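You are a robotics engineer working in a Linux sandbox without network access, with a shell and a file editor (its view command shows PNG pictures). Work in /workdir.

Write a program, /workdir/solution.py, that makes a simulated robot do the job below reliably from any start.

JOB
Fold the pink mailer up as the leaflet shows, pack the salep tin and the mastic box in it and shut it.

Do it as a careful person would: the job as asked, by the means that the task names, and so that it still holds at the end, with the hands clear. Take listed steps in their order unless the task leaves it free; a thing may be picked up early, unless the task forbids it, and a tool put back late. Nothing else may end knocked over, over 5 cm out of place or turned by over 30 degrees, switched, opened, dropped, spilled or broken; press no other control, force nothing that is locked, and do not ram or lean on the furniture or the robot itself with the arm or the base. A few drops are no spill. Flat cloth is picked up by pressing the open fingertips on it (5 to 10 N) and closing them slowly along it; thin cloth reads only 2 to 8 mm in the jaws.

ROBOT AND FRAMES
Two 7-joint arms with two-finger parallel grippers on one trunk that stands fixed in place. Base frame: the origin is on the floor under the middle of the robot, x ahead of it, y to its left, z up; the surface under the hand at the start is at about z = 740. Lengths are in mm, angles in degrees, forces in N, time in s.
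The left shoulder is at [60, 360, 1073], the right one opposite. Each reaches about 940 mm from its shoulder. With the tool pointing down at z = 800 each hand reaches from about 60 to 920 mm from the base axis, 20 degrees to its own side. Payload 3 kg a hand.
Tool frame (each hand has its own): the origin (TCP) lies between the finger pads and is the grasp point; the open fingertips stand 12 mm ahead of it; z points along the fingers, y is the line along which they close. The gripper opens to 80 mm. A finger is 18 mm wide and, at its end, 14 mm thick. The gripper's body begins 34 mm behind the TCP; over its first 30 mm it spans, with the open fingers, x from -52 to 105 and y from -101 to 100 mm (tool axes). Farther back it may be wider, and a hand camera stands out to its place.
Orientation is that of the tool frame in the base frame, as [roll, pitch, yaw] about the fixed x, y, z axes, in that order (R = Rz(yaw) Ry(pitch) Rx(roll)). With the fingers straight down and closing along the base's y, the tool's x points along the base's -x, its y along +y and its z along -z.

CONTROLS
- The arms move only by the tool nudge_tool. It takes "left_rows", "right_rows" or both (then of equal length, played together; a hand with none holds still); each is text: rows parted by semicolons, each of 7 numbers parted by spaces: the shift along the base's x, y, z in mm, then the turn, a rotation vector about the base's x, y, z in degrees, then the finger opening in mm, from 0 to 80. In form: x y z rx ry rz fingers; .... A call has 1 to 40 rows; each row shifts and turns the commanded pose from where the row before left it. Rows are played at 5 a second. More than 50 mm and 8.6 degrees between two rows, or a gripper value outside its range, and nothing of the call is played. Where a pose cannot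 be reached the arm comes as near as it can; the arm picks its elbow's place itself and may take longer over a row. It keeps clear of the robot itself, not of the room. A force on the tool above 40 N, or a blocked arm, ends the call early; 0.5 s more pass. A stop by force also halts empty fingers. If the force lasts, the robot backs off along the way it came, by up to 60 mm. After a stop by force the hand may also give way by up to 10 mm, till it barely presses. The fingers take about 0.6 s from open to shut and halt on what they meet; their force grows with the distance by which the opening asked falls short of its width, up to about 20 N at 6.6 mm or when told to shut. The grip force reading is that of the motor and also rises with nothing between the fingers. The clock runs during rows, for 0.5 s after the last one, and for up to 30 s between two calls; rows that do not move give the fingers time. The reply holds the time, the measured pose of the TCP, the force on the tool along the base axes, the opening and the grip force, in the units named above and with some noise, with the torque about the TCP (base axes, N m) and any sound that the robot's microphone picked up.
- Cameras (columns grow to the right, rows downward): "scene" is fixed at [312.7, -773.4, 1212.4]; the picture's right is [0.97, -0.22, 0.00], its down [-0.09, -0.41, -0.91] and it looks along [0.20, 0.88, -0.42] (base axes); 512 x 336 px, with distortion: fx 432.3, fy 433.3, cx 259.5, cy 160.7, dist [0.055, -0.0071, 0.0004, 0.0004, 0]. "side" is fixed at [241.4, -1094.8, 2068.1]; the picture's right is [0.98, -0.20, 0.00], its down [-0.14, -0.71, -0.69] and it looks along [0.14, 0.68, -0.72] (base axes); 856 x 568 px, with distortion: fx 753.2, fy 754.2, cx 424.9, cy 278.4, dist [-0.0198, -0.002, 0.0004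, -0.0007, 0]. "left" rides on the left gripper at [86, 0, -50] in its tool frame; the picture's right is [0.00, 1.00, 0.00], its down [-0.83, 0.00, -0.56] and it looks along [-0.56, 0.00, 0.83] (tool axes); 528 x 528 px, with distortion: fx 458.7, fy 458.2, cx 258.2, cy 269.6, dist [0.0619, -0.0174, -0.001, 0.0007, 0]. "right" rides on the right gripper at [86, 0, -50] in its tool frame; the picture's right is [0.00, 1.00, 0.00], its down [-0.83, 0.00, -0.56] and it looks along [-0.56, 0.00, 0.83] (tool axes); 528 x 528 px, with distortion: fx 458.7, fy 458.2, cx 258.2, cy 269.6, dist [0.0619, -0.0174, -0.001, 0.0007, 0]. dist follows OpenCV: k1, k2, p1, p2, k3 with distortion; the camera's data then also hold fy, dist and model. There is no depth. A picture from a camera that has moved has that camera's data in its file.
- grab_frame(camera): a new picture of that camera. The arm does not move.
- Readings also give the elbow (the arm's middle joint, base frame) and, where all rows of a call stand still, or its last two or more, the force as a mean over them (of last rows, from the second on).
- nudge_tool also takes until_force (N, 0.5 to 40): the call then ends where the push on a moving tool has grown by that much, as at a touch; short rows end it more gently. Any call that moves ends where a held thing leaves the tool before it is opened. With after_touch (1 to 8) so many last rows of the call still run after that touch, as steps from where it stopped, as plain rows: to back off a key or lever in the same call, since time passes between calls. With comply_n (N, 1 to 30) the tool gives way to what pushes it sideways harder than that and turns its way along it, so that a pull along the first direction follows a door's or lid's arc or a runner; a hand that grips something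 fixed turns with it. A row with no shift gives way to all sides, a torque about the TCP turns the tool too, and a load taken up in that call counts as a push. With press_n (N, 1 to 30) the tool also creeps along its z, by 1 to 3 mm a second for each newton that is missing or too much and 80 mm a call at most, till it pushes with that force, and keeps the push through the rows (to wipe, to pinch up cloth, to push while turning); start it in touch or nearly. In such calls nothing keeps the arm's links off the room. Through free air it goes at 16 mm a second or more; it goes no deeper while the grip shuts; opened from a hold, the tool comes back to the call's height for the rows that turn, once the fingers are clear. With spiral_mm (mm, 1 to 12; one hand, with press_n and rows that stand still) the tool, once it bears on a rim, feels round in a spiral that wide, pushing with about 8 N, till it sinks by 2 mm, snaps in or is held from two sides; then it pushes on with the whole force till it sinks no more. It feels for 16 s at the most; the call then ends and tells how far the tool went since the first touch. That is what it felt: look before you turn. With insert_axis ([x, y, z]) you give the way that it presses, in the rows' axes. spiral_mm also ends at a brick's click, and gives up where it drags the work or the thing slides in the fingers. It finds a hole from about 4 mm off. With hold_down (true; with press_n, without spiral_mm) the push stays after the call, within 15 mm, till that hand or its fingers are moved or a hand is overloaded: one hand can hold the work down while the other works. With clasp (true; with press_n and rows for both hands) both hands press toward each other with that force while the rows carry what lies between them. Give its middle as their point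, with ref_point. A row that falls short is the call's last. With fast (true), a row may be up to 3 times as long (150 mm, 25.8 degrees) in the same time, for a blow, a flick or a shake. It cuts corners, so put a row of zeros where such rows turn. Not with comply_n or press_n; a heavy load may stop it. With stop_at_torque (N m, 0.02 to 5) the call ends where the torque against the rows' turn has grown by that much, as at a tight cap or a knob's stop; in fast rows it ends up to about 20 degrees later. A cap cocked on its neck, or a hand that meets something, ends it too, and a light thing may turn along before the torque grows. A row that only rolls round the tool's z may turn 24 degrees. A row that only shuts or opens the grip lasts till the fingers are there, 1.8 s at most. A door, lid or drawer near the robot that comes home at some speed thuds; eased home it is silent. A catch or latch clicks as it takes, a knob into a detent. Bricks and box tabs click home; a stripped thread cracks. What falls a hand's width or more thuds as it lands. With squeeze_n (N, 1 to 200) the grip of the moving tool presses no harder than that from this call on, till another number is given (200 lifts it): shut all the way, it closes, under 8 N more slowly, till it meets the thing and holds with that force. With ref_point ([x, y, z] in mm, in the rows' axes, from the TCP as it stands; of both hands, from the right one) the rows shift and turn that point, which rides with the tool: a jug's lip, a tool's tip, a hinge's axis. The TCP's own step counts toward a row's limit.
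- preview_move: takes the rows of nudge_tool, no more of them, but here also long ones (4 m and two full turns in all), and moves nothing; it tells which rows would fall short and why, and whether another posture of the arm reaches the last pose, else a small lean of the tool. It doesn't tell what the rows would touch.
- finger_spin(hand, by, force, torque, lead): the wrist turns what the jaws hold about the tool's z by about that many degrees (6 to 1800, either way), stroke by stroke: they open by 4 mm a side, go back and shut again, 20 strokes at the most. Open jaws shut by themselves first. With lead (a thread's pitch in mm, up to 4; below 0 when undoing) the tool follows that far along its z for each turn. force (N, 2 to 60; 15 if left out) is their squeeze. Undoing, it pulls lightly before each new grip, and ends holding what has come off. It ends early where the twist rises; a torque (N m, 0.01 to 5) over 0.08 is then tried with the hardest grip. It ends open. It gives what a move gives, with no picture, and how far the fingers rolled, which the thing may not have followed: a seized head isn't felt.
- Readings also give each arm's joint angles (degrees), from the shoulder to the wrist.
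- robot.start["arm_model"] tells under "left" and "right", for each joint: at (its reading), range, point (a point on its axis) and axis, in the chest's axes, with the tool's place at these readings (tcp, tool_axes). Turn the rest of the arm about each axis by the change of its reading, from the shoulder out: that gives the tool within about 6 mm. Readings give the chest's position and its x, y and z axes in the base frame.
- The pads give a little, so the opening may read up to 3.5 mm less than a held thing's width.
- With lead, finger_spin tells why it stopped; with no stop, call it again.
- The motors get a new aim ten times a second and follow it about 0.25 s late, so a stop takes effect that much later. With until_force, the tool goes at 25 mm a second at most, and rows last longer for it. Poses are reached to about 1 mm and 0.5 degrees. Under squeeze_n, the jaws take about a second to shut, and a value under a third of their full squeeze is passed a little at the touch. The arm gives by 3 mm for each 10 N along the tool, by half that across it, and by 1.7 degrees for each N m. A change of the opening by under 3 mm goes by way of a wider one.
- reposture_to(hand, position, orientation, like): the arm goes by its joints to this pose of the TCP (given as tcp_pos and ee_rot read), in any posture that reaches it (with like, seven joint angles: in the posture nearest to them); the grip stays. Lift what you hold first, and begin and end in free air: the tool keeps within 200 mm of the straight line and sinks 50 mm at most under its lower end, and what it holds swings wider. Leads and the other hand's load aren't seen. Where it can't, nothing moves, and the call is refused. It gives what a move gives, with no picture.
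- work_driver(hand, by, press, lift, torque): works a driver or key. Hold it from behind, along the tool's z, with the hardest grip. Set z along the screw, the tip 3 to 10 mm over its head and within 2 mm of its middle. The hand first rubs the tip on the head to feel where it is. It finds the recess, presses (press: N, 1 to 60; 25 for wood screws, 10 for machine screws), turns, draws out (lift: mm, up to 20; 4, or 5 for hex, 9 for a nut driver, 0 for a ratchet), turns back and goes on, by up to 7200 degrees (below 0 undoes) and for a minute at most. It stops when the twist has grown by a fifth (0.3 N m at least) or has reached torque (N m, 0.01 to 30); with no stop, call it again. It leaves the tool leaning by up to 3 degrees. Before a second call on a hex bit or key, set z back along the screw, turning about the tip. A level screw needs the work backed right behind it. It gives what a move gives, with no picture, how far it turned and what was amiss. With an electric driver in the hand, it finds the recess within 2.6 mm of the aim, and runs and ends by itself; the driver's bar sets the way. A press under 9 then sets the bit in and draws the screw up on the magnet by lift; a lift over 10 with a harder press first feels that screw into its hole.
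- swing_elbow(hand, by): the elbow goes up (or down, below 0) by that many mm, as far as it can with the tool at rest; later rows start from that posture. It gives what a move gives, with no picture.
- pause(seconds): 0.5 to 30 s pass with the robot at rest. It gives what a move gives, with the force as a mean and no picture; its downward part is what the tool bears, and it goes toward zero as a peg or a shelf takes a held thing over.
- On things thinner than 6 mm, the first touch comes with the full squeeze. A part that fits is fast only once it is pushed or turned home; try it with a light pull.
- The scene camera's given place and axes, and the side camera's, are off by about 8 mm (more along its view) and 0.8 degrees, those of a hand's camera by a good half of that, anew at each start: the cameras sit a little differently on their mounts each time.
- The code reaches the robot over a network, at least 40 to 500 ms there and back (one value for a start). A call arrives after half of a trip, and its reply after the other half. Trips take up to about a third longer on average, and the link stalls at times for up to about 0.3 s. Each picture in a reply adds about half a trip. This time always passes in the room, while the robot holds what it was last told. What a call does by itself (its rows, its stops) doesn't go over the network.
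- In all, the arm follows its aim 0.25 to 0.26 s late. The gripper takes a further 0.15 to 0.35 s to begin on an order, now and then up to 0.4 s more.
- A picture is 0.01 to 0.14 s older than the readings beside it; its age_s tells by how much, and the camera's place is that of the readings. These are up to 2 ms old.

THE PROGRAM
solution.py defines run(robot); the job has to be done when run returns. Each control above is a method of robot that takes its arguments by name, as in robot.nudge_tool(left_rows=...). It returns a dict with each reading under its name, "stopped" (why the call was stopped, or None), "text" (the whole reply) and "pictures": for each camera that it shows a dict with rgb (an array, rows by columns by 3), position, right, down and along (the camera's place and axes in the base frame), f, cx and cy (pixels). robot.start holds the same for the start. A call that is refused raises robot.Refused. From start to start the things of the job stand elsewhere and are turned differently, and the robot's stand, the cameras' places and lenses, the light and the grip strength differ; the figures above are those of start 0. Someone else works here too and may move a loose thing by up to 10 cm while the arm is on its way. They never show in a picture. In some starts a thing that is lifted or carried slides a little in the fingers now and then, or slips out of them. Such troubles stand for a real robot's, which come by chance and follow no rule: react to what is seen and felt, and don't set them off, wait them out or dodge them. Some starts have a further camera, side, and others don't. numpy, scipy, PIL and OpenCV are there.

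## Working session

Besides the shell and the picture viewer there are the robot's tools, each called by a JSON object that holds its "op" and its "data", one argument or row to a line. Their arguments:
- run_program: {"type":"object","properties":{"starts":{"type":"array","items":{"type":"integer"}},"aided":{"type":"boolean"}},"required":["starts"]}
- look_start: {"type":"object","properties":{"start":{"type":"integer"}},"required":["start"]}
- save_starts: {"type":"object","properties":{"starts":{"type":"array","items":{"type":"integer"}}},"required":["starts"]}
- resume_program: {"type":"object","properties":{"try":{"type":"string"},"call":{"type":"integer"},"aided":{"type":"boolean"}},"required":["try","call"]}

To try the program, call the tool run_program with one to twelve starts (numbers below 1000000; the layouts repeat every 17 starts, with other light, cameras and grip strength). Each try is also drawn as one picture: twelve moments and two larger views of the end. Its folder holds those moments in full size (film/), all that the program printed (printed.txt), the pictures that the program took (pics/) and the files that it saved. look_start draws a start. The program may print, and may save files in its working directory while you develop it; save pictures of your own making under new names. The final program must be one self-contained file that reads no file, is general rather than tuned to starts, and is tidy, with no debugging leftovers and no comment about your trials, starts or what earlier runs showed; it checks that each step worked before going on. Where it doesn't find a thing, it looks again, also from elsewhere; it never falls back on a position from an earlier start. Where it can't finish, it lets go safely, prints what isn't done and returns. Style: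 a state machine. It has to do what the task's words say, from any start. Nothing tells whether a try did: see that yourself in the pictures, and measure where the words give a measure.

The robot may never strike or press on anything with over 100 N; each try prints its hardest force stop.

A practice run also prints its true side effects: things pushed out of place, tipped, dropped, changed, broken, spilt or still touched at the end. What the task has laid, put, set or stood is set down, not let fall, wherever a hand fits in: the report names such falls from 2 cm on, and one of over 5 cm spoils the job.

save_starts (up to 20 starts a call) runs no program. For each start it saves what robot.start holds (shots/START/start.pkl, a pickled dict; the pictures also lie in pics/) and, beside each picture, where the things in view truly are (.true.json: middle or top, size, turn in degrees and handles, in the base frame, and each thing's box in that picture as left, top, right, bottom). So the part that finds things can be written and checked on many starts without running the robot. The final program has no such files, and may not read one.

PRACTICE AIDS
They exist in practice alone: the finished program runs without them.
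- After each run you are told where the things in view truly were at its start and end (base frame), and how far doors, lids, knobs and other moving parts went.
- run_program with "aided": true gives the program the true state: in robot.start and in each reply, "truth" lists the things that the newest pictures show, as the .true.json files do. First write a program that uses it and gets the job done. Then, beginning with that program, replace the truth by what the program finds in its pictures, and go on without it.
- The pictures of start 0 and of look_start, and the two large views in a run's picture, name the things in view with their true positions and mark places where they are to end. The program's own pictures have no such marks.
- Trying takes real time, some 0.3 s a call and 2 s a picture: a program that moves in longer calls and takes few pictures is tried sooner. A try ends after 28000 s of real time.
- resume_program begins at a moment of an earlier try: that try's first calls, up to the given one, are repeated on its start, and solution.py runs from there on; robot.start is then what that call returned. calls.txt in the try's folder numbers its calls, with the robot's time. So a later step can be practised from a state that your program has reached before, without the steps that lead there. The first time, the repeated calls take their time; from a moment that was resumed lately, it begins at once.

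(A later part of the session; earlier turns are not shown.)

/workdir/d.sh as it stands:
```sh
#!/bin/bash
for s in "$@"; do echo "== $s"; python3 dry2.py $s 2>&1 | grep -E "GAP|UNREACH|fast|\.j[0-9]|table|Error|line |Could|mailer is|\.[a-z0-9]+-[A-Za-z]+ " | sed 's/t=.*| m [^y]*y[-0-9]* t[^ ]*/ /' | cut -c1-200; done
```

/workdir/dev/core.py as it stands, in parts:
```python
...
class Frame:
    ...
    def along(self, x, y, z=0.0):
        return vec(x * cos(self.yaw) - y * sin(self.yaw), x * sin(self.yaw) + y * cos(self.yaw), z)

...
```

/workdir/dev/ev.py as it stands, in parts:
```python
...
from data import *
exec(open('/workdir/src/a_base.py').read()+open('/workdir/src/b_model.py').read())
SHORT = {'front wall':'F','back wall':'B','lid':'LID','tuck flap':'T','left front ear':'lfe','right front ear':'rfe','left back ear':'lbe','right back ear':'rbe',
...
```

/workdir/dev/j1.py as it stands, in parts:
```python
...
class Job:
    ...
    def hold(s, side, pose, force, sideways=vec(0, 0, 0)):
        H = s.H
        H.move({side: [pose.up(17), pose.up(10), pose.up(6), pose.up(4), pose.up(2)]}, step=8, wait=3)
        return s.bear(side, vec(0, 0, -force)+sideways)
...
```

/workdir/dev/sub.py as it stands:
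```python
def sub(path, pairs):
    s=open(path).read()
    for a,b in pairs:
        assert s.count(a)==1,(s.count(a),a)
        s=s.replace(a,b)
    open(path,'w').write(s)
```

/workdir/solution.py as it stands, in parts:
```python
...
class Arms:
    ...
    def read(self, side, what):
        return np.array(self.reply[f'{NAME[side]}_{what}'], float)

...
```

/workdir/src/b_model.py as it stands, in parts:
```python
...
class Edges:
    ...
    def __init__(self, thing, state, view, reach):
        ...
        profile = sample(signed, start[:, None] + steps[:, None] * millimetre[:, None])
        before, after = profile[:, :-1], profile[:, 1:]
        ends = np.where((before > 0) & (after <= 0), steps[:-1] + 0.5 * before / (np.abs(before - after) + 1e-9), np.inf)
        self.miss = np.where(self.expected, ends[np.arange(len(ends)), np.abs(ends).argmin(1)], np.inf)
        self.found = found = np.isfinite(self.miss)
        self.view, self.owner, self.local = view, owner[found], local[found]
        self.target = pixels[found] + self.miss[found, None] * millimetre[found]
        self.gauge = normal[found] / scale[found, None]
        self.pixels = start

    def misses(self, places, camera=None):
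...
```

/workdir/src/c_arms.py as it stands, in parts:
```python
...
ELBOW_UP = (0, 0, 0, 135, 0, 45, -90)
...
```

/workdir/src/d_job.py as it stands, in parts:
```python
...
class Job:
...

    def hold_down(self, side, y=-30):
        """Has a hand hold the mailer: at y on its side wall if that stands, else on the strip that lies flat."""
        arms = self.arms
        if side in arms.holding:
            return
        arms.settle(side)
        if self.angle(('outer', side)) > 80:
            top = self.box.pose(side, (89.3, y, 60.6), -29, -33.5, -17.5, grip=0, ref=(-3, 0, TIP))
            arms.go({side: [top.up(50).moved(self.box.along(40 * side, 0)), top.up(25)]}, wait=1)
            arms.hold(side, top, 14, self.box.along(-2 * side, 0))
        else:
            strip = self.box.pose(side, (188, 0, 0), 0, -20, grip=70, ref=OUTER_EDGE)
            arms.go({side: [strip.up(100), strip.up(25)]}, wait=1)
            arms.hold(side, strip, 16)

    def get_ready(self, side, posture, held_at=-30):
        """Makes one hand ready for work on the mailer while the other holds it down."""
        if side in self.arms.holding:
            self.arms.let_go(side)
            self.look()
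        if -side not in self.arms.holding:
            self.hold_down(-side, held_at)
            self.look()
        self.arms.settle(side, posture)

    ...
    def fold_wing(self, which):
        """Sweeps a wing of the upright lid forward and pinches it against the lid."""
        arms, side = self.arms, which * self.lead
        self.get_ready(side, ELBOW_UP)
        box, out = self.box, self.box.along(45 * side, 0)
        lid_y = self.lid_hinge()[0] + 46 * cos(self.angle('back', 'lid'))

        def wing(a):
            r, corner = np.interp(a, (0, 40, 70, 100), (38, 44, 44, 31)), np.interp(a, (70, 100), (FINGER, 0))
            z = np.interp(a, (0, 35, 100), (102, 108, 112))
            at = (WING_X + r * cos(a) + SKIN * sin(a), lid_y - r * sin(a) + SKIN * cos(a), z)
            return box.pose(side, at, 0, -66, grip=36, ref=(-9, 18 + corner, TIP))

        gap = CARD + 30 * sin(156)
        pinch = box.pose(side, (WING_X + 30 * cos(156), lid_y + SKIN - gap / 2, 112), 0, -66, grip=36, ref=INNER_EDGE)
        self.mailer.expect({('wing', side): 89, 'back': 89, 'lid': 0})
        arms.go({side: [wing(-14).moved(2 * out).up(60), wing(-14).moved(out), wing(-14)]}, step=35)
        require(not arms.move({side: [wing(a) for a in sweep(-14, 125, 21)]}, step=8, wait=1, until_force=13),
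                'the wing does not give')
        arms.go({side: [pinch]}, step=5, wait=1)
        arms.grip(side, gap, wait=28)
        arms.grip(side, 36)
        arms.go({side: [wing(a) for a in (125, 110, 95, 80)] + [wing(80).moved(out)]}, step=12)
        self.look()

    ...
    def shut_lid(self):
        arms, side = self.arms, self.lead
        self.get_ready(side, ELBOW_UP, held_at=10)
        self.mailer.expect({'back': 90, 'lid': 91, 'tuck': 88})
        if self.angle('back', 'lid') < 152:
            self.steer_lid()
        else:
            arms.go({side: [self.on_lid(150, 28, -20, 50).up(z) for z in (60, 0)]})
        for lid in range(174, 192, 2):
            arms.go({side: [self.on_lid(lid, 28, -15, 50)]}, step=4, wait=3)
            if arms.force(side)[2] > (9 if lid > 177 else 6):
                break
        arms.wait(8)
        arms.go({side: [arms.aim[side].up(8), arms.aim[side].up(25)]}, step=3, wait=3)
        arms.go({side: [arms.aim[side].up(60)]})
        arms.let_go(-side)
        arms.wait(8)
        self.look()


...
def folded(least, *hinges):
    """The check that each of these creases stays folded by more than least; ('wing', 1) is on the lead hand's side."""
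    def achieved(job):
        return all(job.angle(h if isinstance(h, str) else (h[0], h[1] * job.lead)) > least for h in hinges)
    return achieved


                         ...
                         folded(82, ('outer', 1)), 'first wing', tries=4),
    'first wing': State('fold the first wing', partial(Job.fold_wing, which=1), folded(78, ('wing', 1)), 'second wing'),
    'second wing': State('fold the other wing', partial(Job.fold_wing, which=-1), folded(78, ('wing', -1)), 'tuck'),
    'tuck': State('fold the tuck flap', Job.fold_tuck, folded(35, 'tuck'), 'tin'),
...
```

```bash
cd /workdir; ls runs/058_start22 runs/058_start25; cat a.sh st.sh; cat dev/dbg.py dev/aid.py dev/y1.py
```

```text
runs/058_start22:
calls.txt
film.png
log.txt
looks.pkl
printed.txt
q.txt
solution.py

runs/058_start25:
calls.txt
film.png
log.txt
looks.pkl
printed.txt
q.txt
solution.py
#!/bin/bash
# a.sh files: program with the development hooks
cd /workdir; cat src/*.py dev/dbg.py dev/aid.py "$@" > solution.py; python3 -m py_compile solution.py
#!/bin/bash
# st.sh RUN REGEX: log lines of some steps, without the angles in $X
grep -E "$2" runs/$1/log.txt | sed -E "s/ (${X:-[lr][fb]e|[lr][oti]|F|[lr]w})=[-0-9]+//g; s/stopped in row ([0-9]+) \((.)[a-z ]*\): the held thing left.*/LEFT \1/; s/stopped in row ([0-9]+) \((.)[a-z ]*\): the force on the tool passed its limit at ([0-9]+).*/FORCE \2 row \1 \3N/; s/ t=[0-9]+//; s/:[0-9]+ / /; s/ 741 / /; s/ t0//" | cut -c1-${W:-150}
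# ---- development only
import inspect, time
fm = lambda v: '['+' '.join('%.1f' % x for x in v)+']'
SHORT = {'front wall':'F','back wall':'B','lid':'LID','tuck flap':'T','left front ear':'lfe','right front ear':'rfe','left back ear':'lbe','right back ear':'rbe',
 'left outer wall':'lo','left wall top':'lt','left inner wall':'li','right outer wall':'ro','right wall top':'rt','right inner wall':'ri','left lid wing':'lw','right lid wing':'rw'}
class Spy:
    def __init__(s, robot):
        s.robot = robot; s.start = robot.start; s.Refused = robot.Refused; s.n = 0; s.tr = {}; s.seen = {}; s.moved = -1; s.take(robot.start); s.tag = ''; s.fake = type(robot).__name__ == 'Fake'
    def log(s, *a):
        if type(s.robot).__name__ == 'Fake': print(*a)
        else:
            with open('log.txt', 'a') as f: print(*a, file=f)
    def take(s, r):
        s.fresh = set()
        for t in r.get('truth', []): s.tr[t['name']] = t; s.fresh.add(t['name']); s.seen[t['name']] = s.n
    def frame(s):
        m = s.tr['pink mailer']; yaw = m['yaw']
        ax = [t['axis'] for n, t in s.tr.items() if not s.fake and n in s.fresh and n.endswith(('front wall', 'back wall', 'outer wall'))]
        if ax: yaw += np.mean([0]+[(np.degrees(np.arctan2(a[1], a[0]))-yaw+45) % 90-45 for a in ax])
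        return Frame(m['centre'][0], m['centre'][1], yaw)
    def expect(s, G=None, **angles):
        if type(s.robot).__name__ == "Fake": s.robot.expect(G, angles); s.take(s.robot.reply())
    def angle(s, k):
        return [s.tr.get('pink mailer '+n, {'now': 72})['now'] for n, v in SHORT.items() if v == k][0]
    def ang(s):
        m = s.tr.get('pink mailer')
        if not m: return ''
        return ' '.join('%s=%.0f' % (v, s.tr['pink mailer '+k]['now']) for k, v in SHORT.items() if 'pink mailer '+k in s.fresh and abs(s.tr['pink mailer '+k]['now']) >= 1) + \
          ' | m %d %d %d y%d t%s' % (*m.get('centre'), m.get('yaw'), m.get('tilt'))
    def __getattr__(s, name):
        def call(**kw):
            r = getattr(s.robot, name)(**kw); s.n += 1; s.take(r); out = []
            if name != 'grab_frame': s.moved = s.n-2
            fr = [f for f in inspect.stack(0)[1:] if f.function not in ('move', 'go', 'press', 'call', 'both', '<lambda>', '<listcomp>', 'grip', 'wait', 'picture', 'spied', 'advance')][0]
            F = s.frame() if 'pink mailer' in s.tr else Frame(0, 0, 0)
            for h in ('left', 'right'):
                if h+'_rows' in kw or kw.get('hand') == h:
                    out.append('%s%s f%s g%.1f' % (h[0].upper(), fm(F.local(np.array(r[h+'_tcp_pos']))), fm(Frame(0,0,-F.yaw).along(*r[h+'_force'])), r[h+'_opening']))
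            snd = [l[:170] for l in r['text'].split('\n') if not l.startswith(('left_', 'right_', 'chest', 'clock', 'stops so far')) and "joints allow" not in l] if name != 'grab_frame' else [kw['camera']]
            s.log('#%d %s:%d%s t=%.0f %s | %s %s' % (s.n, fr.function, fr.lineno, s.tag, r.get('clock', 0), ' '.join(out), s.ang(), ' / '.join(snd))); s.tag = ''
            if 'left_joint angles' in r and type(s.robot).__name__ != 'Fake':
                with open('q.txt', 'a') as f: print(s.n, *[v for h in ('left', 'right') for v in (*r[h+'_joint angles'], r[h+'_opening'])], file=f)
            return r
        return call
# ---- development only: eyes that log what they find beside the truth, and a stand-in for dry runs
import pickle
KEYS = {'F': 'front', 'B': 'back', 'LID': 'lid', 'T': 'tuck'}
for _k, _s in (('l', LEFT), ('r', RIGHT)):
    KEYS.update({_k+'fe': ('front ear', _s), _k+'be': ('back ear', _s), _k+'o': ('outer', _s), _k+'t': ('top', _s), _k+'i': ('inner', _s), _k+'w': ('wing', _s)})
class LoggedEyes(Eyes):
    def __init__(s, spy, job): super().__init__(); s.spy = spy; s.job = job; s.q = None
    def view(s, side, picture, hands):
        v = super().view(side, picture, hands); P = lambda h: (h.p, h.az, h.lean, h.tilt)
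        v.rec = dict(side=side, picture={k: w for k, w in picture.items() if k != 'rgb'}, pose=P(hands[side]), other=P(hands[-side]), truth=[s.spy.tr[n] for n in s.spy.fresh], call=s.spy.n,
                     reply={k: w for k, w in s.job.arms.reply.items() if k.startswith(('left_', 'right_'))})
        return v
    def accept(s, thing, state, views, least):
        s.q = s.agreement(thing, state, views); return super().accept(thing, state, views, least)
    def logged(s, kind, thing, views):
        f = thing.frame; s.q = None
        fn = [q.function for q in inspect.stack(0)[2:] if q.function not in ('<listcomp>', '<genexpr>', 'look', '<lambda>', 'sees')][0]
        with open('looks.pkl', 'ab') as o:
            pickle.dump(dict(kind=kind, step=fn, thing=thing.name, frame=f and (f.x, f.y, f.yaw), floor=thing.floor, angles=dict(thing.angles), loose=thing.loose, hints=thing.hints, truth=dict(s.spy.tr),
                             offsets=dict(s.offsets), calibrated=s.calibrated, views=[v.rec for v in views]), o)
        t0 = time.process_time(); ok = getattr(Eyes, kind)(s, thing, views)
        T = {t['name']: t for v in views for t in v.rec['truth']}; out = 'EYES %s %s %s %s %s %.1fs' % (fn, kind, thing.name[:6], ok, s.q and '%d/%d' % s.q, time.process_time()-t0)
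        m = T.get(thing.name)
        if m and thing.frame:
            yaw = m['yaw']; ax = [t['axis'] for n, t in T.items() if thing.angles and n.endswith(('front wall', 'back wall', 'outer wall'))]
            yaw += np.mean([0]+[(np.degrees(np.arctan2(a[1], a[0]))-yaw+45) % 90-45 for a in ax])
            d = Frame(*m['centre'][:2], yaw).local(thing.frame.point(0, 0)); out += ' d %.1f %.1f %.1f |' % (d[0], d[1], (thing.frame.yaw-yaw+90) % 180-90)
            if thing.angles: out += ' '.join('%s %.0f/%.0f' % (k, thing.angles[KEYS[k]], T['pink mailer '+n]['now']) for n, k in SHORT.items() if 'pink mailer '+n in T and abs(thing.angles[KEYS[k]]-T['pink mailer '+n]['now']) > 2.5)
            elif s.job.mailer.frame: out += ' in box %s %.0f tilt %s' % (fm(s.job.box.local(np.array(m['centre']))), wrap(m['yaw']-s.job.box.yaw), m.get('tilt'))
        s.spy.log(out); return ok
    def find(s, thing, views): return s.logged('find', thing, views)
    def follow(s, thing, views): return s.logged('follow', thing, views)
    def calibrate(s, thing, views): return s.logged('calibrate', thing, views)
class TrueEyes:
    calibrated = False
    def __init__(s, spy, job): s.spy = spy; s.job = job
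    def view(s, *a): pass
    def find(s, thing, views):
        t = s.spy.tr[thing.name]; thing.frame = thing.frame or Frame(t['centre'][0], t['centre'][1], t['yaw'])
        thing.angles.update(thing.hints); thing.angles.update(thing.loose); thing.loose = {}; thing.hints = {}
        return True
    follow = find
    def calibrate(s, thing, views): s.calibrated = True
def layout(robot):
    places = [(422,156),(657,-51),(635,32),(558,-9),(564,6),(547,-9),(534,-22),(586,116),(636,-12),(505,-98),(575,128),(477,75),(462,-149),(570,213),(600,-2),(599,77),(585,81)]
    m = [t for t in robot.start['truth'] if t['name'] == 'pink mailer'][0]
    return int(np.linalg.norm(np.array(places)-m['centre'][:2], axis=1).argmin())
def aided_job(robot):
    spy = Spy(robot); job = Job(spy); job.eyes = (TrueEyes if spy.fake else LoggedEyes)(spy, job)
    if spy.fake: robot.job = job
    return spy, job
_Setback = Setback
class Setback(_Setback):
    def __init__(s, why):
        super().__init__(why)
        with open('log.txt', 'a') as f: print('SETBACK', why, file=f)
def run(robot):
    spy, job = aided_job(robot); work(job, robot.Refused)
```

```bash
cd /workdir; W=220 ./st.sh 058_start22 "^#[0-9]+ (fold_wing)|SETBACK" | head -80
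```

```text
#317 fold_wing R[128.9 107.0 98.2] f[-0.5 0.3 0.2] g36.3 | | m 497 -62 y-90 
#318 fold_wing R[89.4 84.8 108.3] f[1.8 0.3 0.6] g36.3 | LID=4 | m 481 -66 743 y-99 t1 stopped in row 16 (right hand): the force on the tool changed by as much as was asked; the commanded pose now lies on the row's line,
SETBACK the wing does not give
#337 fold_wing R[127.7 96.3 96.9] f[-0.6 0.2 -0.1] g35.7 | | m 474 -69 y-103 
#338 fold_wing R[86.0 86.4 108.0] f[2.2 2.1 0.0] g35.4 | LID=4 | m 452 -70 744 y-115 t2 stopped in row 16 (right hand): the force on the tool changed by as much as was asked; the commanded pose now lies on the row's line
SETBACK the wing does not give
#358 fold_wing R[129.0 95.1 98.6] f[0.5 -0.5 -0.1] g36.1 | | m 445 -72 y-118 
#359 fold_wing R[71.4 50.9 107.8] f[1.4 -0.3 -1.0] g36.1 | | m 441 -73 747 y-121 t3 
#360 fold_wing R[62.2 46.7 107.9] f[1.2 0.3 -0.7] g36.1 | B=91 LID=-3 | m 444 -74 744 y-119 t2 
#361 fold_wing R[62.3 47.0 108.2] f[0.4 0.5 -0.6] g16.3 | | m 444 -74 744 y-119 t1 
#362 fold_wing R[62.0 47.1 108.5] f[-0.9 -0.5 -0.3] g36.5 | | m 444 -74 742 y-119 t1 
#363 fold_wing R[143.1 42.2 107.5] f[0.8 -0.7 0.4] g36.0 | | m 444 -74 742 y-119 
#384 fold_wing L[-127.2 98.5 99.3] f[-0.9 -0.5 -0.1] g36.3 | | m 444 -73 y-118 
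#385 fold_wing L[-87.2 85.5 109.3] f[-2.8 1.3 0.5] g36.1 | LID=4 | m 429 -59 744 y-107 t2 stopped in row 16 (left hand): the force on the tool changed by as much as was asked; the commanded pose now lies on the row's lin
SETBACK the wing does not give
#404 fold_wing L[-127.3 94.3 99.8] f[-0.6 -0.6 -0.4] g35.7 | | m 425 -53 y-104 
#405 fold_wing L[-68.8 50.5 110.4] f[-1.4 -0.4 -0.8] g35.7 | LID=-3 | m 422 -49 745 y-101 t2 
#406 fold_wing L[-59.9 48.1 109.7] f[-1.2 -0.1 0.1] g35.7 | LID=-3 | m 425 -50 744 y-103 t1 
#407 fold_wing L[-60.3 48.1 109.8] f[-1.1 0.2 0.9] g15.7 | | m 425 -50 743 y-103 t1 
#408 fold_wing L[-60.0 48.1 109.9] f[0.5 -1.3 0.7] g35.9 | | m 425 -50 742 y-103 
#409 fold_wing L[-141.5 42.8 108.7] f[0.5 0.7 -0.1] g35.8 | | m 425 -50 y-103 
SETBACK INJECTED
```

```bash
cd /workdir; for r in runs/058_start*; do echo $r; grep -E "^#[0-9]+ fold_wing" $r/log.txt | sed -E 's/ ([lr][fb]e|[lr][oti]|F)=[-0-9]+//g' | awk '{print substr($0,1,150)}' | grep -E "fold_wing:[0-9]+" | awk -F'[: ]' '{c[$3]++; print}' | grep -E "fold_wing:(13[0-9][0-9])" | awk 'BEGIN{first=0} {split($2,a,":"); if(first==0) first=a[2]; if (a[2]<=first+1) print}'; done
```

```text
runs/058_start17
#315 fold_wing:1337 t=687 R[127.9 105.3 98.5] f[0.6 -0.2 0.0] g36.3 | | m 496 -57 741 y-90 t0 
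#316 fold_wing:1338 t=692 R[70.3 61.0 109.3] f[2.2 -0.4 0.7] g36.3 | B=86 rw=127 | m 492 -60 746 y-92 t3 
#343 fold_wing:1337 t=748 L[-129.4 107.4 99.3] f[0.1 -0.4 -0.1] g36.1 | rw=94 | m 496 -58 741 y-90 t0 
#344 fold_wing:1338 t=753 L[-75.0 61.2 110.0] f[-3.3 -0.2 -0.2] g36.1 | LID=1 lw=122 rw=94 | m 493 -57 746 y-89 t3 
runs/058_start19
#297 fold_wing:1337 t=644 R[130.7 106.0 99.2] f[-0.5 -0.8 -0.5] g36.5 | | m 540 -65 741 y-89 t0 
#298 fold_wing:1338 t=649 R[75.6 59.5 109.5] f[3.4 0.3 1.0] g36.7 | rw=118 | m 538 -66 746 y-91 t3 
#321 fold_wing:1337 t=696 L[-126.1 105.5 101.5] f[0.3 -0.1 0.2] g36.1 | rw=87 | m 542 -65 741 y-89 t0 
#322 fold_wing:1338 t=702 L[-71.2 56.8 111.3] f[-2.2 -0.2 -0.3] g36.2 | lw=125 rw=87 | m 541 -64 746 y-88 t3 
runs/058_start20
#355 fold_wing:1337 t=754 R[129.1 107.2 98.4] f[0.3 0.3 -0.2] g36.0 | | m 497 -58 741 y-86 t0 
#356 fold_wing:1338 t=759 R[72.8 60.5 108.6] f[3.5 -0.4 -0.3] g36.0 | B=86 rw=126 | m 496 -60 745 y-88 t2 
#382 fold_wing:1337 t=811 L[-129.3 107.7 99.5] f[-0.1 0.6 -0.4] g35.7 | rw=92 | m 498 -59 741 y-86 t0 
#383 fold_wing:1338 t=816 L[-73.7 59.9 110.9] f[-1.9 -0.4 0.0] g35.7 | lw=123 rw=92 | m 496 -58 746 y-85 t3 
runs/058_start22
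#317 fold_wing:1337 t=687 R[128.9 107.0 98.2] f[-0.5 0.3 0.2] g36.3 | | m 497 -62 741 y-90 t0 
#318 fold_wing:1338 t=691 R[89.4 84.8 108.3] f[1.8 0.3 0.6] g36.3 | LID=4 rw=9 | m 481 -66 743 y-99 t1 stopped in row 16 (right hand): the force on th
#337 fold_wing:1337 t=727 R[127.7 96.3 96.9] f[-0.6 0.2 -0.1] g35.7 | rw=1 | m 474 -69 741 y-103 t0 
#338 fold_wing:1338 t=731 R[86.0 86.4 108.0] f[2.2 2.1 0.0] g35.4 | LID=4 rw=7 | m 452 -70 744 y-115 t2 stopped in row 16 (right hand): the force on t
#358 fold_wing:1337 t=771 R[129.0 95.1 98.6] f[0.5 -0.5 -0.1] g36.1 | rw=2 | m 445 -72 741 y-118 t0 
#359 fold_wing:1338 t=776 R[71.4 50.9 107.8] f[1.4 -0.3 -1.0] g36.1 | rw=125 | m 441 -73 747 y-121 t3 
#384 fold_wing:1337 t=830 L[-127.2 98.5 99.3] f[-0.9 -0.5 -0.1] g36.3 | rw=90 | m 444 -73 741 y-118 t0 
#385 fold_wing:1338 t=834 L[-87.2 85.5 109.3] f[-2.8 1.3 0.5] g36.1 | LID=4 lw=8 rw=90 | m 429 -59 744 y-107 t2 stopped in row 16 (left hand): the for
#404 fold_wing:1337 t=874 L[-127.3 94.3 99.8] f[-0.6 -0.6 -0.4] g35.7 | lw=2 rw=90 | m 425 -53 741 y-104 t0 
#405 fold_wing:1338 t=879 L[-68.8 50.5 110.4] f[-1.4 -0.4 -0.8] g35.7 | LID=-3 lw=130 rw=90 | m 422 -49 745 y-101 t2 
runs/058_start24
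#306 fold_wing:1337 t=681 R[127.8 107.0 98.7] f[0.5 0.5 -0.9] g35.5 | | m 519 -60 741 y-90 t0 
#307 fold_wing:1338 t=686 R[72.8 57.8 108.8] f[1.1 0.5 -0.9] g35.5 | B=86 rw=123 | m 518 -62 745 y-91 t3 
#331 fold_wing:1337 t=737 L[-127.3 105.6 100.6] f[0.4 0.1 0.6] g35.9 | rw=91 | m 520 -60 741 y-89 t0 
#332 fold_wing:1338 t=742 L[-72.2 58.0 110.3] f[-2.3 0.3 0.8] g35.9 | lw=125 rw=91 | m 518 -59 746 y-88 t3 
runs/058_start25
#322 fold_wing:1337 t=687 L[-128.7 107.5 98.8] f[-0.4 0.5 -0.6] g35.8 | | m 541 61 741 y-90 t0 
#323 fold_wing:1338 t=691 L[-86.9 85.6 109.9] f[-3.1 1.8 0.2] g35.8 | LID=4 lw=8 | m 525 66 745 y-80 t2 stopped in row 17 (left hand): the force on th
#344 fold_wing:1337 t=730 L[-128.3 97.0 98.2] f[0.0 0.2 0.2] g35.7 | lw=2 | m 519 70 741 y-77 t0 
#345 fold_wing:1338 t=735 L[-73.4 50.8 108.7] f[-2.8 0.0 -0.1] g35.7 | lw=119 | m 516 71 748 y-75 t4 
#367 fold_wing:1337 t=787 R[127.2 100.9 97.9] f[0.8 -0.5 -0.1] g36.1 | lw=90 | m 519 71 741 y-77 t0 
#368 fold_wing:1338 t=792 R[71.6 53.3 109.7] f[3.6 -0.4 0.2] g36.1 | lw=90 rw=124 | m 518 68 748 y-79 t4 
runs/058_start26
#339 fold_wing:1337 t=779 L[-128.6 104.8 99.2] f[-1.1 0.1 0.2] g36.0 | | m 501 65 741 y-88 t0 
#340 fold_wing:1338 t=784 L[-72.8 59.0 109.1] f[-2.6 0.2 -0.2] g36.0 | B=86 lw=124 | m 499 67 745 y-87 t2 
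#364 fold_wing:1337 t=838 R[127.1 107.4 100.3] f[0.1 -0.2 -0.4] g36.1 | lw=91 | m 502 66 741 y-89 t0 
#365 fold_wing:1338 t=843 R[73.0 58.2 110.6] f[2.4 0.2 0.6] g36.1 | lw=91 rw=124 | m 501 65 746 y-90 t3 
runs/058_start27
#316 fold_wing:1337 t=720 R[128.1 107.0 99.4] f[0.7 -0.7 -0.5] g35.5 | | m 511 -63 741 y-90 t0 
#317 fold_wing:1338 t=726 R[74.1 59.7 108.8] f[2.2 -0.6 -0.5] g35.7 | B=86 rw=124 | m 509 -64 745 y-91 t3 
#341 fold_wing:1337 t=778 L[-127.4 108.5 100.6] f[-0.2 -0.5 0.1] g36.1 | LID=-1 rw=91 | m 511 -63 741 y-89 t0 
#342 fold_wing:1338 t=783 L[-73.0 61.0 109.9] f[-2.4 -0.8 -1.3] g36.1 | lw=126 rw=91 | m 509 -62 745 y-88 t3 
runs/058_start28
#309 fold_wing:1337 t=749 L[-127.2 107.0 99.3] f[0.3 -0.0 -0.2] g36.0 | | m 498 63 741 y-90 t0 
#310 fold_wing:1338 t=754 L[-72.2 60.3 108.6] f[-2.8 0.2 -0.5] g36.0 | B=86 LID=1 lw=126 | m 495 65 746 y-89 t3 
#333 fold_wing:1337 t=808 R[128.8 107.8 100.7] f[0.4 0.7 -0.2] g36.4 | lw=90 | m 500 64 741 y-91 t0 
#334 fold_wing:1338 t=813 R[73.7 59.9 111.0] f[3.4 0.0 -1.0] g36.4 | lw=90 rw=122 | m 498 62 747 y-92 t3 
runs/058_start31
#365 fold_wing:1337 t=797 L[-127.6 105.5 98.5] f[-0.5 0.4 0.8] g36.1 | | m 536 61 741 y-89 t0 
#366 fold_wing:1338 t=802 L[-74.0 60.0 109.3] f[-2.9 0.9 0.8] g36.1 | LID=1 lw=123 | m 534 62 747 y-88 t4 
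#391 fold_wing:1337 t=854 R[127.6 108.3 99.9] f[-0.1 -0.9 0.3] g35.8 | lw=90 | m 537 61 742 y-90 t0 
#392 fold_wing:1338 t=860 R[74.1 57.7 109.1] f[2.8 -0.2 -0.8] g35.8 | lw=90 rw=124 | m 537 61 747 y-91 t3 
runs/058_start32
#311 fold_wing:1337 t=678 R[129.4 103.7 98.8] f[-0.9 -0.7 -0.1] g36.1 | | m 539 -61 741 y-91 t0 
#312 fold_wing:1338 t=684 R[72.4 58.8 109.1] f[2.2 0.3 -0.8] g36.1 | B=86 rw=123 | m 536 -63 746 y-92 t3 
#334 fold_wing:1337 t=731 L[-126.6 109.1 100.1] f[-0.5 1.0 -0.2] g35.7 | rw=90 | m 540 -62 741 y-90 t0 
#335 fold_wing:1338 t=736 L[-74.5 56.7 109.2] f[-2.1 -0.5 0.1] g35.7 | LID=1 lw=121 rw=90 | m 539 -61 746 y-90 t3 
runs/058_start33
#318 fold_wing:1337 t=682 R[129.2 107.7 99.3] f[-1.2 0.2 0.4] g36.1 | | m 524 -59 741 y-90 t0 
#319 fold_wing:1338 t=687 R[72.8 60.5 108.5] f[2.4 0.2 0.0] g36.1 | B=86 rw=126 | m 521 -61 745 y-92 t2 
#343 fold_wing:1337 t=735 L[-127.6 107.5 99.7] f[-0.4 0.2 -0.5] g36.2 | LID=-1 rw=91 | m 524 -60 741 y-90 t0 
#344 fold_wing:1338 t=740 L[-72.9 59.7 109.6] f[-3.7 -0.2 -0.4] g36.2 | lw=127 rw=91 | m 523 -59 745 y-89 t2 
```

```bash
cd /workdir; grep -h "passed its limit" runs/05[678]_start*/log.txt | sed -E 's/ ([lr][fb]e|[lr][oti]|F)=[-0-9]+//g' | cut -c1-260; cat dd.sh; sed -n 1,200p dry2.py | cut -c1-220
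```

```text
#76 push_over:1022 t=155 L[-0.6 -119.1 26.1] f[-0.1 0.9 0.9] g30.5 | | m 541 63 741 y-175 t0 stopped in row 4 (right hand): the force on the tool passed its limit at 40 N (the readings are from after the stop); the commanded pose is now the measured one
#426 steer_lid:1423 t=988 R[-2.8 -9.2 114.3] f[4.1 0.1 9.7] g57.8 | B=91 LID=33 T=111 lw=-13 rw=89 | m 476 -58 741 y-88 t0 stopped in row 6 (right hand): the force on the tool passed its limit at 41 N (the readings are from after the stop); the commanded pose 
#457 steer_lid:1418 t=1063 R[2.9 -20.9 166.1] f[-1.2 2.0 2.1] g79.6 | B=90 LID=-7 T=133 lw=-4 rw=82 | m 482 -54 742 y-70 t0 stopped in row 18 (right hand): the force on the tool passed its limit at 46 N (the readings are from after the stop); the commanded pos
#478 steer_lid:1418 t=1110 R[1.7 39.1 197.7] f[-2.1 0.1 3.3] g79.5 | B=91 LID=-10 T=89 lw=-4 rw=82 | m 482 -55 741 y-70 t0 stopped in row 11 (right hand): the force on the tool passed its limit at 46 N (the readings are from after the stop); the commanded pose
#511 steer_lid:1424 t=1181 R[-7.2 -14.2 108.3] f[2.3 -1.3 7.3] g54.3 | B=91 LID=59 T=105 lw=-62 rw=88 | m 474 -66 742 y-77 t0 stopped in row 9 (left hand): the force on the tool passed its limit at 40 N (the readings are from after the stop); the commanded pos
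#466 steer_lid:1424 t=1008 R[-4.7 -9.2 110.6] f[0.7 0.3 6.9] g56.1 | B=91 LID=51 T=113 lw=88 rw=89 | m 495 -65 741 y-92 t0 stopped in row 7 (right hand): the force on the tool passed its limit at 40 N (the readings are from after the stop); the commanded pose 
#464 bear:662 t=946 L[-99.9 -27.7 67.4] f[-0.1 0.5 0.5] g14.0 | B=91 LID=61 T=116 lw=92 rw=89 | m 497 -65 741 y-92 t0 stopped in row 3 (left hand): the force on the tool passed its limit at 40 N (the readings are from after the stop); the commanded pose is now
#417 steer_lid:1421 t=900 L[2.3 -12.7 142.6] f[-1.4 0.9 2.1] g72.6 | B=91 LID=34 T=60 lw=88 rw=90 | m 535 60 741 y-90 t0 stopped in row 3 (right hand): the force on the tool passed its limit at 40 N (the readings are from after the stop); the commanded pose is
#427 steer_lid:1423 t=916 L[2.0 -3.1 112.8] f[-0.6 0.7 5.7] g57.8 | B=84 LID=42 T=112 lw=88 rw=89 | m 528 61 741 y-88 t0 stopped in row 4 (left hand): the force on the tool passed its limit at 41 N (the readings are from after the stop); the commanded pose is 
#458 steer_lid:1418 t=982 L[-4.4 37.6 198.4] f[1.2 0.8 5.9] g80.2 | B=91 LID=-12 T=76 lw=86 rw=89 | m 537 65 741 y-95 t0 stopped in row 10 (left hand): the force on the tool passed its limit at 44 N (the readings are from after the stop); the commanded pose is
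#75 bear:662 t=124 L[9.2 29.7 18.1] f[0.7 -0.6 0.8] g80.1 |  | m 538 -55 741 y-3 t0 stopped in row 3 (left hand): the force on the tool passed its limit at 40 N (the readings are from after the stop); the commanded pose is now the measured one
#415 roll_in:1236 t=869 L[-81.7 -4.0 62.2] f[-1.1 1.6 3.2] g41.4 | B=88 | m 499 44 741 y-95 t0 stopped in row 6 (left hand): the force on the tool passed its limit at 43 N (the readings are from after the stop); the commanded pose is now the measured one
#60 lift_flap:1021 t=116 L[-22.5 -114.9 49.9] f[-0.8 1.0 0.7] g0.0 | | m 539 60 741 y-177 t0 stopped in row 15 (right hand): the force on the tool passed its limit at 40 N (the readings are from after the stop); the commanded pose is now the measured one
#203 square_back:1175 t=436 R[86.3 22.4 44.4] f[-1.2 -0.2 -0.4] g2.8 | B=82 | m 529 59 742 y-90 t0 stopped in row 1 (left hand): the force on the tool passed its limit at 40 N (the readings are from after the stop); the commanded pose is now the measured one
#!/bin/bash
# dd.sh STARTS: compact dry run
export OMP_NUM_THREADS=1 OPENBLAS_NUM_THREADS=1
printf "%s\n" "$@" | xargs -P2 -I{} sh -c './d.sh {} > /tmp/d{}.txt'
for s in "$@"; do cat /tmp/d$s.txt | grep -v -E " [lr].cam-table 1[0-9]@[0-9]*$" | sed -E 's/:[0-9]+ +/ /; s/@[0-9]+//g' | awk '{k=$0; sub(/^#[0-9]+ /,"",k); if(k!=p) printf "%s | ", $0; p=k} END{print ""}' | cut -c1-${W:-420}; done
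"""dry2.py START: plays solution.py on a kinematic stand-in and reports clearances."""
import sys, pickle, json, copy; sys.path.insert(0,'dev')
from model import *
from model import _PTS
EDGES=[240,380,450,305,300,354,293,293,390,300,293,307,248,280,430,353,396]
class Refused(Exception): pass
NS={}
class Fake:
    Refused=Refused
    def __init__(s,n):
        s.start=pickle.load(open('shots/%d/start.pkl'%n,'rb')); s.edge=EDGES[n]; s.t=0; s.trace=[]; s.n=0
        T={t['name']:t for c in ('scene','side') for t in json.load(open('shots/%d/pics/000_%s.true.json'%(n,c)))['things'] if t['name'] in('pink mailer','salep tin','mastic box')}
        s.truth=list(T.values()); s.start['truth']=s.truth
        s.P={h:[np.array(s.start[h+'_tcp_pos'],float),Rot.from_euler('xyz',s.start[h+'_ee_rot'],degrees=True),s.start[h+'_opening']] for h in ARMS}
        s.q={h:np.radians(s.start[h+'_joint angles']) for h in ARMS}
    def reply(s,txt=''):
        r=dict(clock=s.t,stopped=None,text=txt,truth=s.truth,pictures=s.start['pictures'])
        for h,(p,R,g) in s.P.items():
            r.update({h+'_tcp_pos':p.tolist(),h+'_ee_rot':R.as_euler('xyz',degrees=True).tolist(),h+'_opening':g,h+'_force':[0,0,30],h+'_grip_force':0,h+'_wrist_torque':[0,0,0],h+'_joint angles':np.degrees(s.q[h]).tolist
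        return r
    def reposture_to(s,hand,position,orientation,like):
        R=Rot.from_euler('xyz',orientation,degrees=True); s.P[hand]=[np.array(position),R,s.P[hand][2]]; s.n+=1
        s.q[hand]=ARMS[hand].near(np.radians(like),np.array(position),R.as_matrix()); return s.reply()
    def grab_frame(s,camera): s.n+=1; return s.reply()
    def pause(s,seconds): s.n+=1; s.t+=seconds; return s.reply()
    def nudge_tool(s,**kw):
        rows={h:np.array([[float(v) for v in r.split()] for r in kw[h+'_rows'].split(';')]) for h in ARMS if h+'_rows' in kw}
        n=len(next(iter(rows.values()))); assert n<=40; worst={}; s.n+=1
        def note(k,v,txt):
            if k not in worst or v<worst[k][0]: worst[k]=(v,txt)
        m=s.job.mailer; K=NS['KEYS']; pts=[]
        if m.frame:
            o=np.array([m.frame.x,m.frame.y,740.]); Q=Rot.from_euler('z',m.frame.yaw,degrees=True)
            for A in (m.angles,{**m.angles,**m.hints,**m.loose}):
                pts.append({k:o+Q.apply(_PTS[k]@R.T+t) for k,(R,t) in fold({k:A[v] for k,v in K.items()}).items()})
        for i in range(n):
            for h,R in rows.items():
                assert np.linalg.norm(R[i,:3])<=50.01 and np.linalg.norm(R[i,3:6])<=8.6 and 0<=R[i,6]<=80, R[i]
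                for k in range(3):
                    s.P[h]=[s.P[h][0]+R[i,:3]/3,Rot.from_rotvec(R[i,3:6]/3,degrees=True)*s.P[h][1],R[i,6]]
                    q=ARMS[h].step(s.q[h],s.P[h][0],s.P[h][1].as_matrix()); dq=np.degrees(np.abs(q-s.q[h]).max())*3; s.q[h]=q
                    if dq>25: note(h+'v',-dq,'%s.fast %.0f@%d'%(h[0],dq,i))
                    if abs(np.degrees(q[5]))<12: note(h+'s',abs(q[5]),'%s.j6=%.0f@%d'%(h[0],np.degrees(q[5]),i))
            if i%3 and i<n-1: continue
            H={h:Hand(h,*s.P[h],s.q[h],True) for h in ARMS}
            d=hand_gap(H['left'],H['right'])
            if d[0]<(5 if 'hub' in d[1]+d[2] else 12): note('gap',d[0],'GAP %.0f %s/%s@%d'%(*d,i))
            for h in rows:
                a=H[h]; mg=np.degrees(np.minimum(a.q-ARMS[h].rng[:,0],ARMS[h].rng[:,1]-a.q))
                if a.ep>1 or a.er>.5: note(h+'u',-a.ep,'UNREACH %s %.0f %.0f@%d'%(h[0],a.ep,a.er,i))
                if mg.min()<5: note(h+'j',mg.min(),'%s.j%d=%.0f@%d'%(h[0],mg.argmin()+1,np.degrees(a.q[mg.argmin()]),i))
                lo=a.lowest(s.edge)
                if lo[0]<10: note(h+'t',lo[0],'%s.%s-table %.0f@%d'%(h[0],lo[1],lo[0],i))
                for k in (pts[0] if pts else ()):
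                    D=[a.part_dist(p[k]) for p in pts]
                    for part in D[0]:
                        d=max(x[part] for x in D)
                        if part not in('tip','shank') and d-1.5<5: note(h+k,d,'%s.%s-%s %.0f@%d'%(h[0],part,k,d-1.5,i))
                for it in (s.job.tin,s.job.mastic):
                    if it.frame:
                        P=np.array([it.frame.point(x,y,17) for x in np.linspace(-47,47,7) for y in (-28,0,28)])
                        for part,d in a.part_dist(P).items():
                            if part not in('tip','shank') and d<6: note(h+it.name,d,'%s.%s-ITEM %.0f@%d'%(h[0],part,d,i))
        s.t+=n*.2+.8
        return s.reply('; '.join(v[1] for v in worst.values()))
exec(compile(open('solution.py').read(),'solution.py','exec'),NS)
_rq=NS['require']; NS['require']=lambda c,m:_rq(c,m) if 'look afterwards' in m else None; NS['Arms'].bear=lambda *a,**k:None; NS['Job'].crease_wall=lambda *a:None
NS['run'](Fake(int(sys.argv[1])))
```

```bash
cd /workdir; mkdir -p old/src_1245; cp src/*.py old/src_1245/; python3 - <<'E'
import sys; sys.path.insert(0,'dev')
from sub import sub
sub('src/d_job.py', [
('''    def hold_down(self, side, y=-30):
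        """Has a hand hold the mailer: at y on its side wall if that stands, else on the strip that lies flat."""''',
'''    def hold_down(self, side, y=-30, force=14):
        """Has a hand hold the mailer: with force at y on its side wall if that stands, else on the strip that lies flat."""'''),
('arms.hold(side, top, 14, self.box.along(-2 * side, 0))', 'arms.hold(side, top, force, self.box.along(-2 * side, 0))'),
('def get_ready(self, side, posture, held_at=-30):', 'def get_ready(self, side, posture, **hold):'),
('self.hold_down(-side, held_at)', 'self.hold_down(-side, **hold)'),
('self.get_ready(side, ELBOW_UP, held_at=10)', 'self.get_ready(side, ELBOW_UP, y=10)'),
('''        self.get_ready(side, ELBOW_UP)
        box, out = self.box''', '''        self.get_ready(side, ELBOW_UP, y=-20, force=20)
        box, out = self.box'''),
("folded(78, ('wing', 1)), 'second wing'),", "folded(78, ('wing', 1)), 'second wing', tries=5),"),
("folded(78, ('wing', -1)), 'tuck'),", "folded(78, ('wing', -1)), 'tuck', tries=5),"),
])
E
cat d.sh; ./a.sh dev/y1.py; time W=6000 ./dd.sh 1 9
```

```text
#!/bin/bash
for s in "$@"; do echo "== $s"; python3 dry2.py $s 2>&1 | grep -E "GAP|UNREACH|fast|\.j[0-9]|table|Error|line |Could|mailer is|\.[a-z0-9]+-[A-Za-z]+ " | sed 's/t=.*| m [^y]*y[-0-9]* t[^ ]*/ /' | cut -c1-200; done
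== 1 | #95 views_from l.fast 32 | #98 settle l.fast 35 | #116 crease_back r.fast 26 | #117 crease_back r.l7-LID -8; r.l7-T -22; r.slab-lw -2 | #118 crease_back r.l7-LID -9; r.l7-T -27; r.slab-lw -4 | #119 crease_back r.fast 26 | #126 fold_back_ear r.slab-F 3 | #128 fold_back_ear r.slab-F 4 | #153 fold_back_ear l.slab-F 3 | #155 fold_back_ear l.slab-F 4 | #185 roll_in l.slab-lfe 5 | #191 latch l.slab-lfe 4 | #229 roll_in r.slab-rfe 5 | #235 latch r.slab-rfe 4 | #254 hold_down l.slab-lw 4 | #296 fold_tuck l.slab-T -15 | #298 fold_tuck l.slab-T -7 | #322 stow l.slab-lo 3; l.slab-lt 3; l.slab-li 3; l.slab-ro 4; l.slab-rt 3; l.slab-ri 3 | #325 pack_tin l.slab-ro 2; l.slab-rt 2; l.slab-ri 2 | #326 pack_tin l.slab-lt 2; l.slab-li 2; l.slab-ro 2; l.slab-rt 2; l.slab-ri 2; l.slab-lo 2 | #341 pick r.j6=11 | #342 pick r.j6=9 | #344 carry r.j6=9 | The mailer is folded, packed and shut. | 
== 9 | #7 views_from l.j6=10 | #9 pick l.j6=4 | #10 pick l.j6=0 | #12 carry l.j6=1 | #62 push_over r.j6=10 | #64 push_over r.j6=9 | #65 push_over r.j6=10 | #75 lift_flap r.j6=11 | #77 hold r.j6=9 | #81 lift_flap r.j6=9 | #82 look r.j6=11 | #91 hold r.j6=11 | #94 push_over r.j6=11 | #105 hold_down r.j6=9 | #106 hold r.j6=6 | #117 crease_back l.l7-LID -8; l.l7-T -22; l.slab-rw -2 | #118 crease_back l.l7-LID -9; l.l7-T -27; l.slab-rw -4 | #126 fold_back_ear l.slab-F 3; GAP 11 r.fore/l.fore | #128 fold_back_ear l.slab-F 4 | #138 let_go r.j6=7 | #153 fold_back_ear r.slab-F 3 | #155 fold_back_ear r.slab-F 4 | #185 roll_in r.slab-rfe 5 | #191 latch r.slab-rfe 4 | #229 roll_in l.slab-lfe 5 | #235 latch l.slab-lfe 4 | #254 hold_down r.slab-rw 4 | #296 fold_tuck r.slab-T -15 | #298 fold_tuck r.slab-T -7 | #316 carry l.j6=10 | #320 carry l.j6=11 | #322 stow l.slab-lo 3; l.slab-lt 3; l.slab-li 3; l.slab-ro 4;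 l.slab-rt 3; l.slab-ri 3 | #325 pack_tin l.slab-ro 2; l.slab-rt 2; l.slab-ri 2 | #326 pack_tin l.slab-lt 2; l.slab-li 2; l.slab-ro 2; l.slab-rt 2; l.slab-ri 2; l.slab-lo 2 | #339 views_from r.j4=170; r.j6=8 | #341 pick r.j6=0 | #342 pick r.j6=-0 | #343 pick r.j6=-4 | #344 carry r.j6=0 | The mailer is folded, packed and shut. | 
real	0m51.423s
user	1m39.916s
sys	0m0.265s
```

```bash
cd /workdir; python3 - <<'E'
import sys; sys.path.insert(0,'dev')
from sub import sub
sub('src/d_job.py', [('ELBOW_UP, y=-20, force=20)', 'ELBOW_UP, y=-25, force=21)')])
sub('src/b_model.py', [('        self.pixels = start\n', '')])
E
grep -n "pixels" dev/ev.py | head; cat src/*.py > solution.py; python3 -m pyflakes solution.py 2>&1 | head; python3 - <<'E'
import ast,re,collections
s=open('/workdir/solution.py').read(); t=ast.parse(s)
names=collections.Counter(re.findall(r'[A-Za-z_][A-Za-z_0-9]*',s))
defs=set()
for n in ast.walk(t):
    if isinstance(n,(ast.FunctionDef,ast.ClassDef)): defs.add(n.name)
    if isinstance(n,ast.Name) and isinstance(n.ctx,ast.Store): defs.add(n.id)
    if isinstance(n,ast.Attribute) and isinstance(n.ctx,ast.Store): defs.add(n.attr)
    if isinstance(n,ast.alias): defs.add(n.asname or n.name)
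    if isinstance(n,ast.arg): defs.add(n.arg)
print([d for d in defs if names[d]<2])
L=s.split('\n'); print(len(L), [(i+1,len(l)) for i,l in enumerate(L) if len(l)>120])
E
```

```text
24:    for p,x,a in zip(e.pixels,e.expected,np.abs(e.miss)<tol):
python3.13: No module named pyflakes
[]
1581 [(157, 123), (179, 122), (238, 147), (263, 128), (366, 123), (387, 121), (436, 123), (513, 123), (787, 122), (839, 123), (895, 123), (1085, 122), (1132, 124), (1277, 123), (1432, 123), (1445, 122), (1465, 122), (1537, 129), (1538, 125)]
```

```bash
cd /workdir; sed -i 's/for p,x,a in zip(e.pixels,e.expected,np.abs(e.miss)<tol):/for p,x,a in zip(e.target,e.expected[e.found],np.abs(e.miss[e.found])<tol):/' dev/ev.py; awk 'length>120{print FILENAME":"FNR": "$0}' src/*.py
```

```text
src/b_model.py:32:         column, row = np.clip(np.round(2 * (points - self.corner)), 0, np.array(self.raster.shape[::-1]) - 1).astype(int).T
src/b_model.py:54:         neighbour = np.array([[cv2.pointPolygonTest(part.outline, tuple(point[:2]), False) > 0 for part in parts.values()]
src/b_model.py:113:     wing = np.array([(WING_X, 117), (84, 118), (92, 121.5), (101, 128.7), (110, 138.4), (118, 149.7), (125.6, 164), (125.6, 200.4), (WING_X, 217)])
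src/b_model.py:138: HAND_BOXES = (((-25, 25), (-105, 105), (-100, -32)), ((-56, 108), (-22, 22), (-100, -44)), ((-50, 50), (-60, 60), (-260, -100)))
src/b_model.py:241:         normal *= (np.sign((shift_to(local + outward) * normal).sum(1)) / (np.linalg.norm(normal, axis=1) + 1e-9))[:, None]
src/b_model.py:262:         ends = np.where((before > 0) & (after <= 0), steps[:-1] + 0.5 * before / (np.abs(before - after) + 1e-9), np.inf)
src/b_model.py:311:     return [state + change * unit for change in range(-150, 151, step) if change == 0 or -40 < state[index] + change < 125]
src/b_model.py:388:         state = max((climb(score, guess, range(3), (16, 8, 4, 2)) for guess in sorted(guesses, key=score)[-4:]), key=score)
src/d_job.py:60:         for x, y, lean in ((540, 260, 0), (540, 400, 22), (680, 240, 10), (420, 240, 10), (680, 420, 22), (420, 420, 22)):
src/d_job.py:112:                 arms.move({side: [arms.aim[side].opened(np.clip(arms.opening(side) + 18, 30, 80))]}, wait=3, squeeze_n=200)
src/d_job.py:168:         require(not arms.move({side: [grasp.opened(80)]}, step=5, until_force=8), f'a finger came down on the {item.name}')
src/d_job.py:358:             y, z = vec(HALF_Y, SKIN) + (BACK + LID) * vec(cos(back), sin(back)) + (TUCK - 3.6) * vec(cos(flap), sin(flap))
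src/d_job.py:405:         """Has a hand hold the mailer: with force at y on its side wall if that stands, else on the strip that lies flat."""
src/d_job.py:550:         """Squeezes the two walls of a side together and presses on them. Tabs that have overshot their slots get slack."""
src/d_job.py:705:             y, z = hinge + LID * vec(cos(lid), sin(lid)) + 28 * vec(cos(flap), sin(flap)) + 17 * vec(-sin(flap), cos(flap))
src/d_job.py:718:         y, z = vec(HALF_Y - 1, BACK + SKIN) + (LID - from_end) * vec(cos(lid), sin(lid)) + SKIN * vec(sin(lid), -cos(lid))
src/d_job.py:738:             require(np.linalg.norm(arms.force(side)) < 17 and arms.opening(side) < way[-1].grip + 8, 'the tuck flap jams')
src/d_job.py:810:     'first wing': State('fold the first wing', partial(Job.fold_wing, which=1), folded(78, ('wing', 1)), 'second wing', tries=5),
src/d_job.py:811:     'second wing': State('fold the other wing', partial(Job.fold_wing, which=-1), folded(78, ('wing', -1)), 'tuck', tries=5),
```

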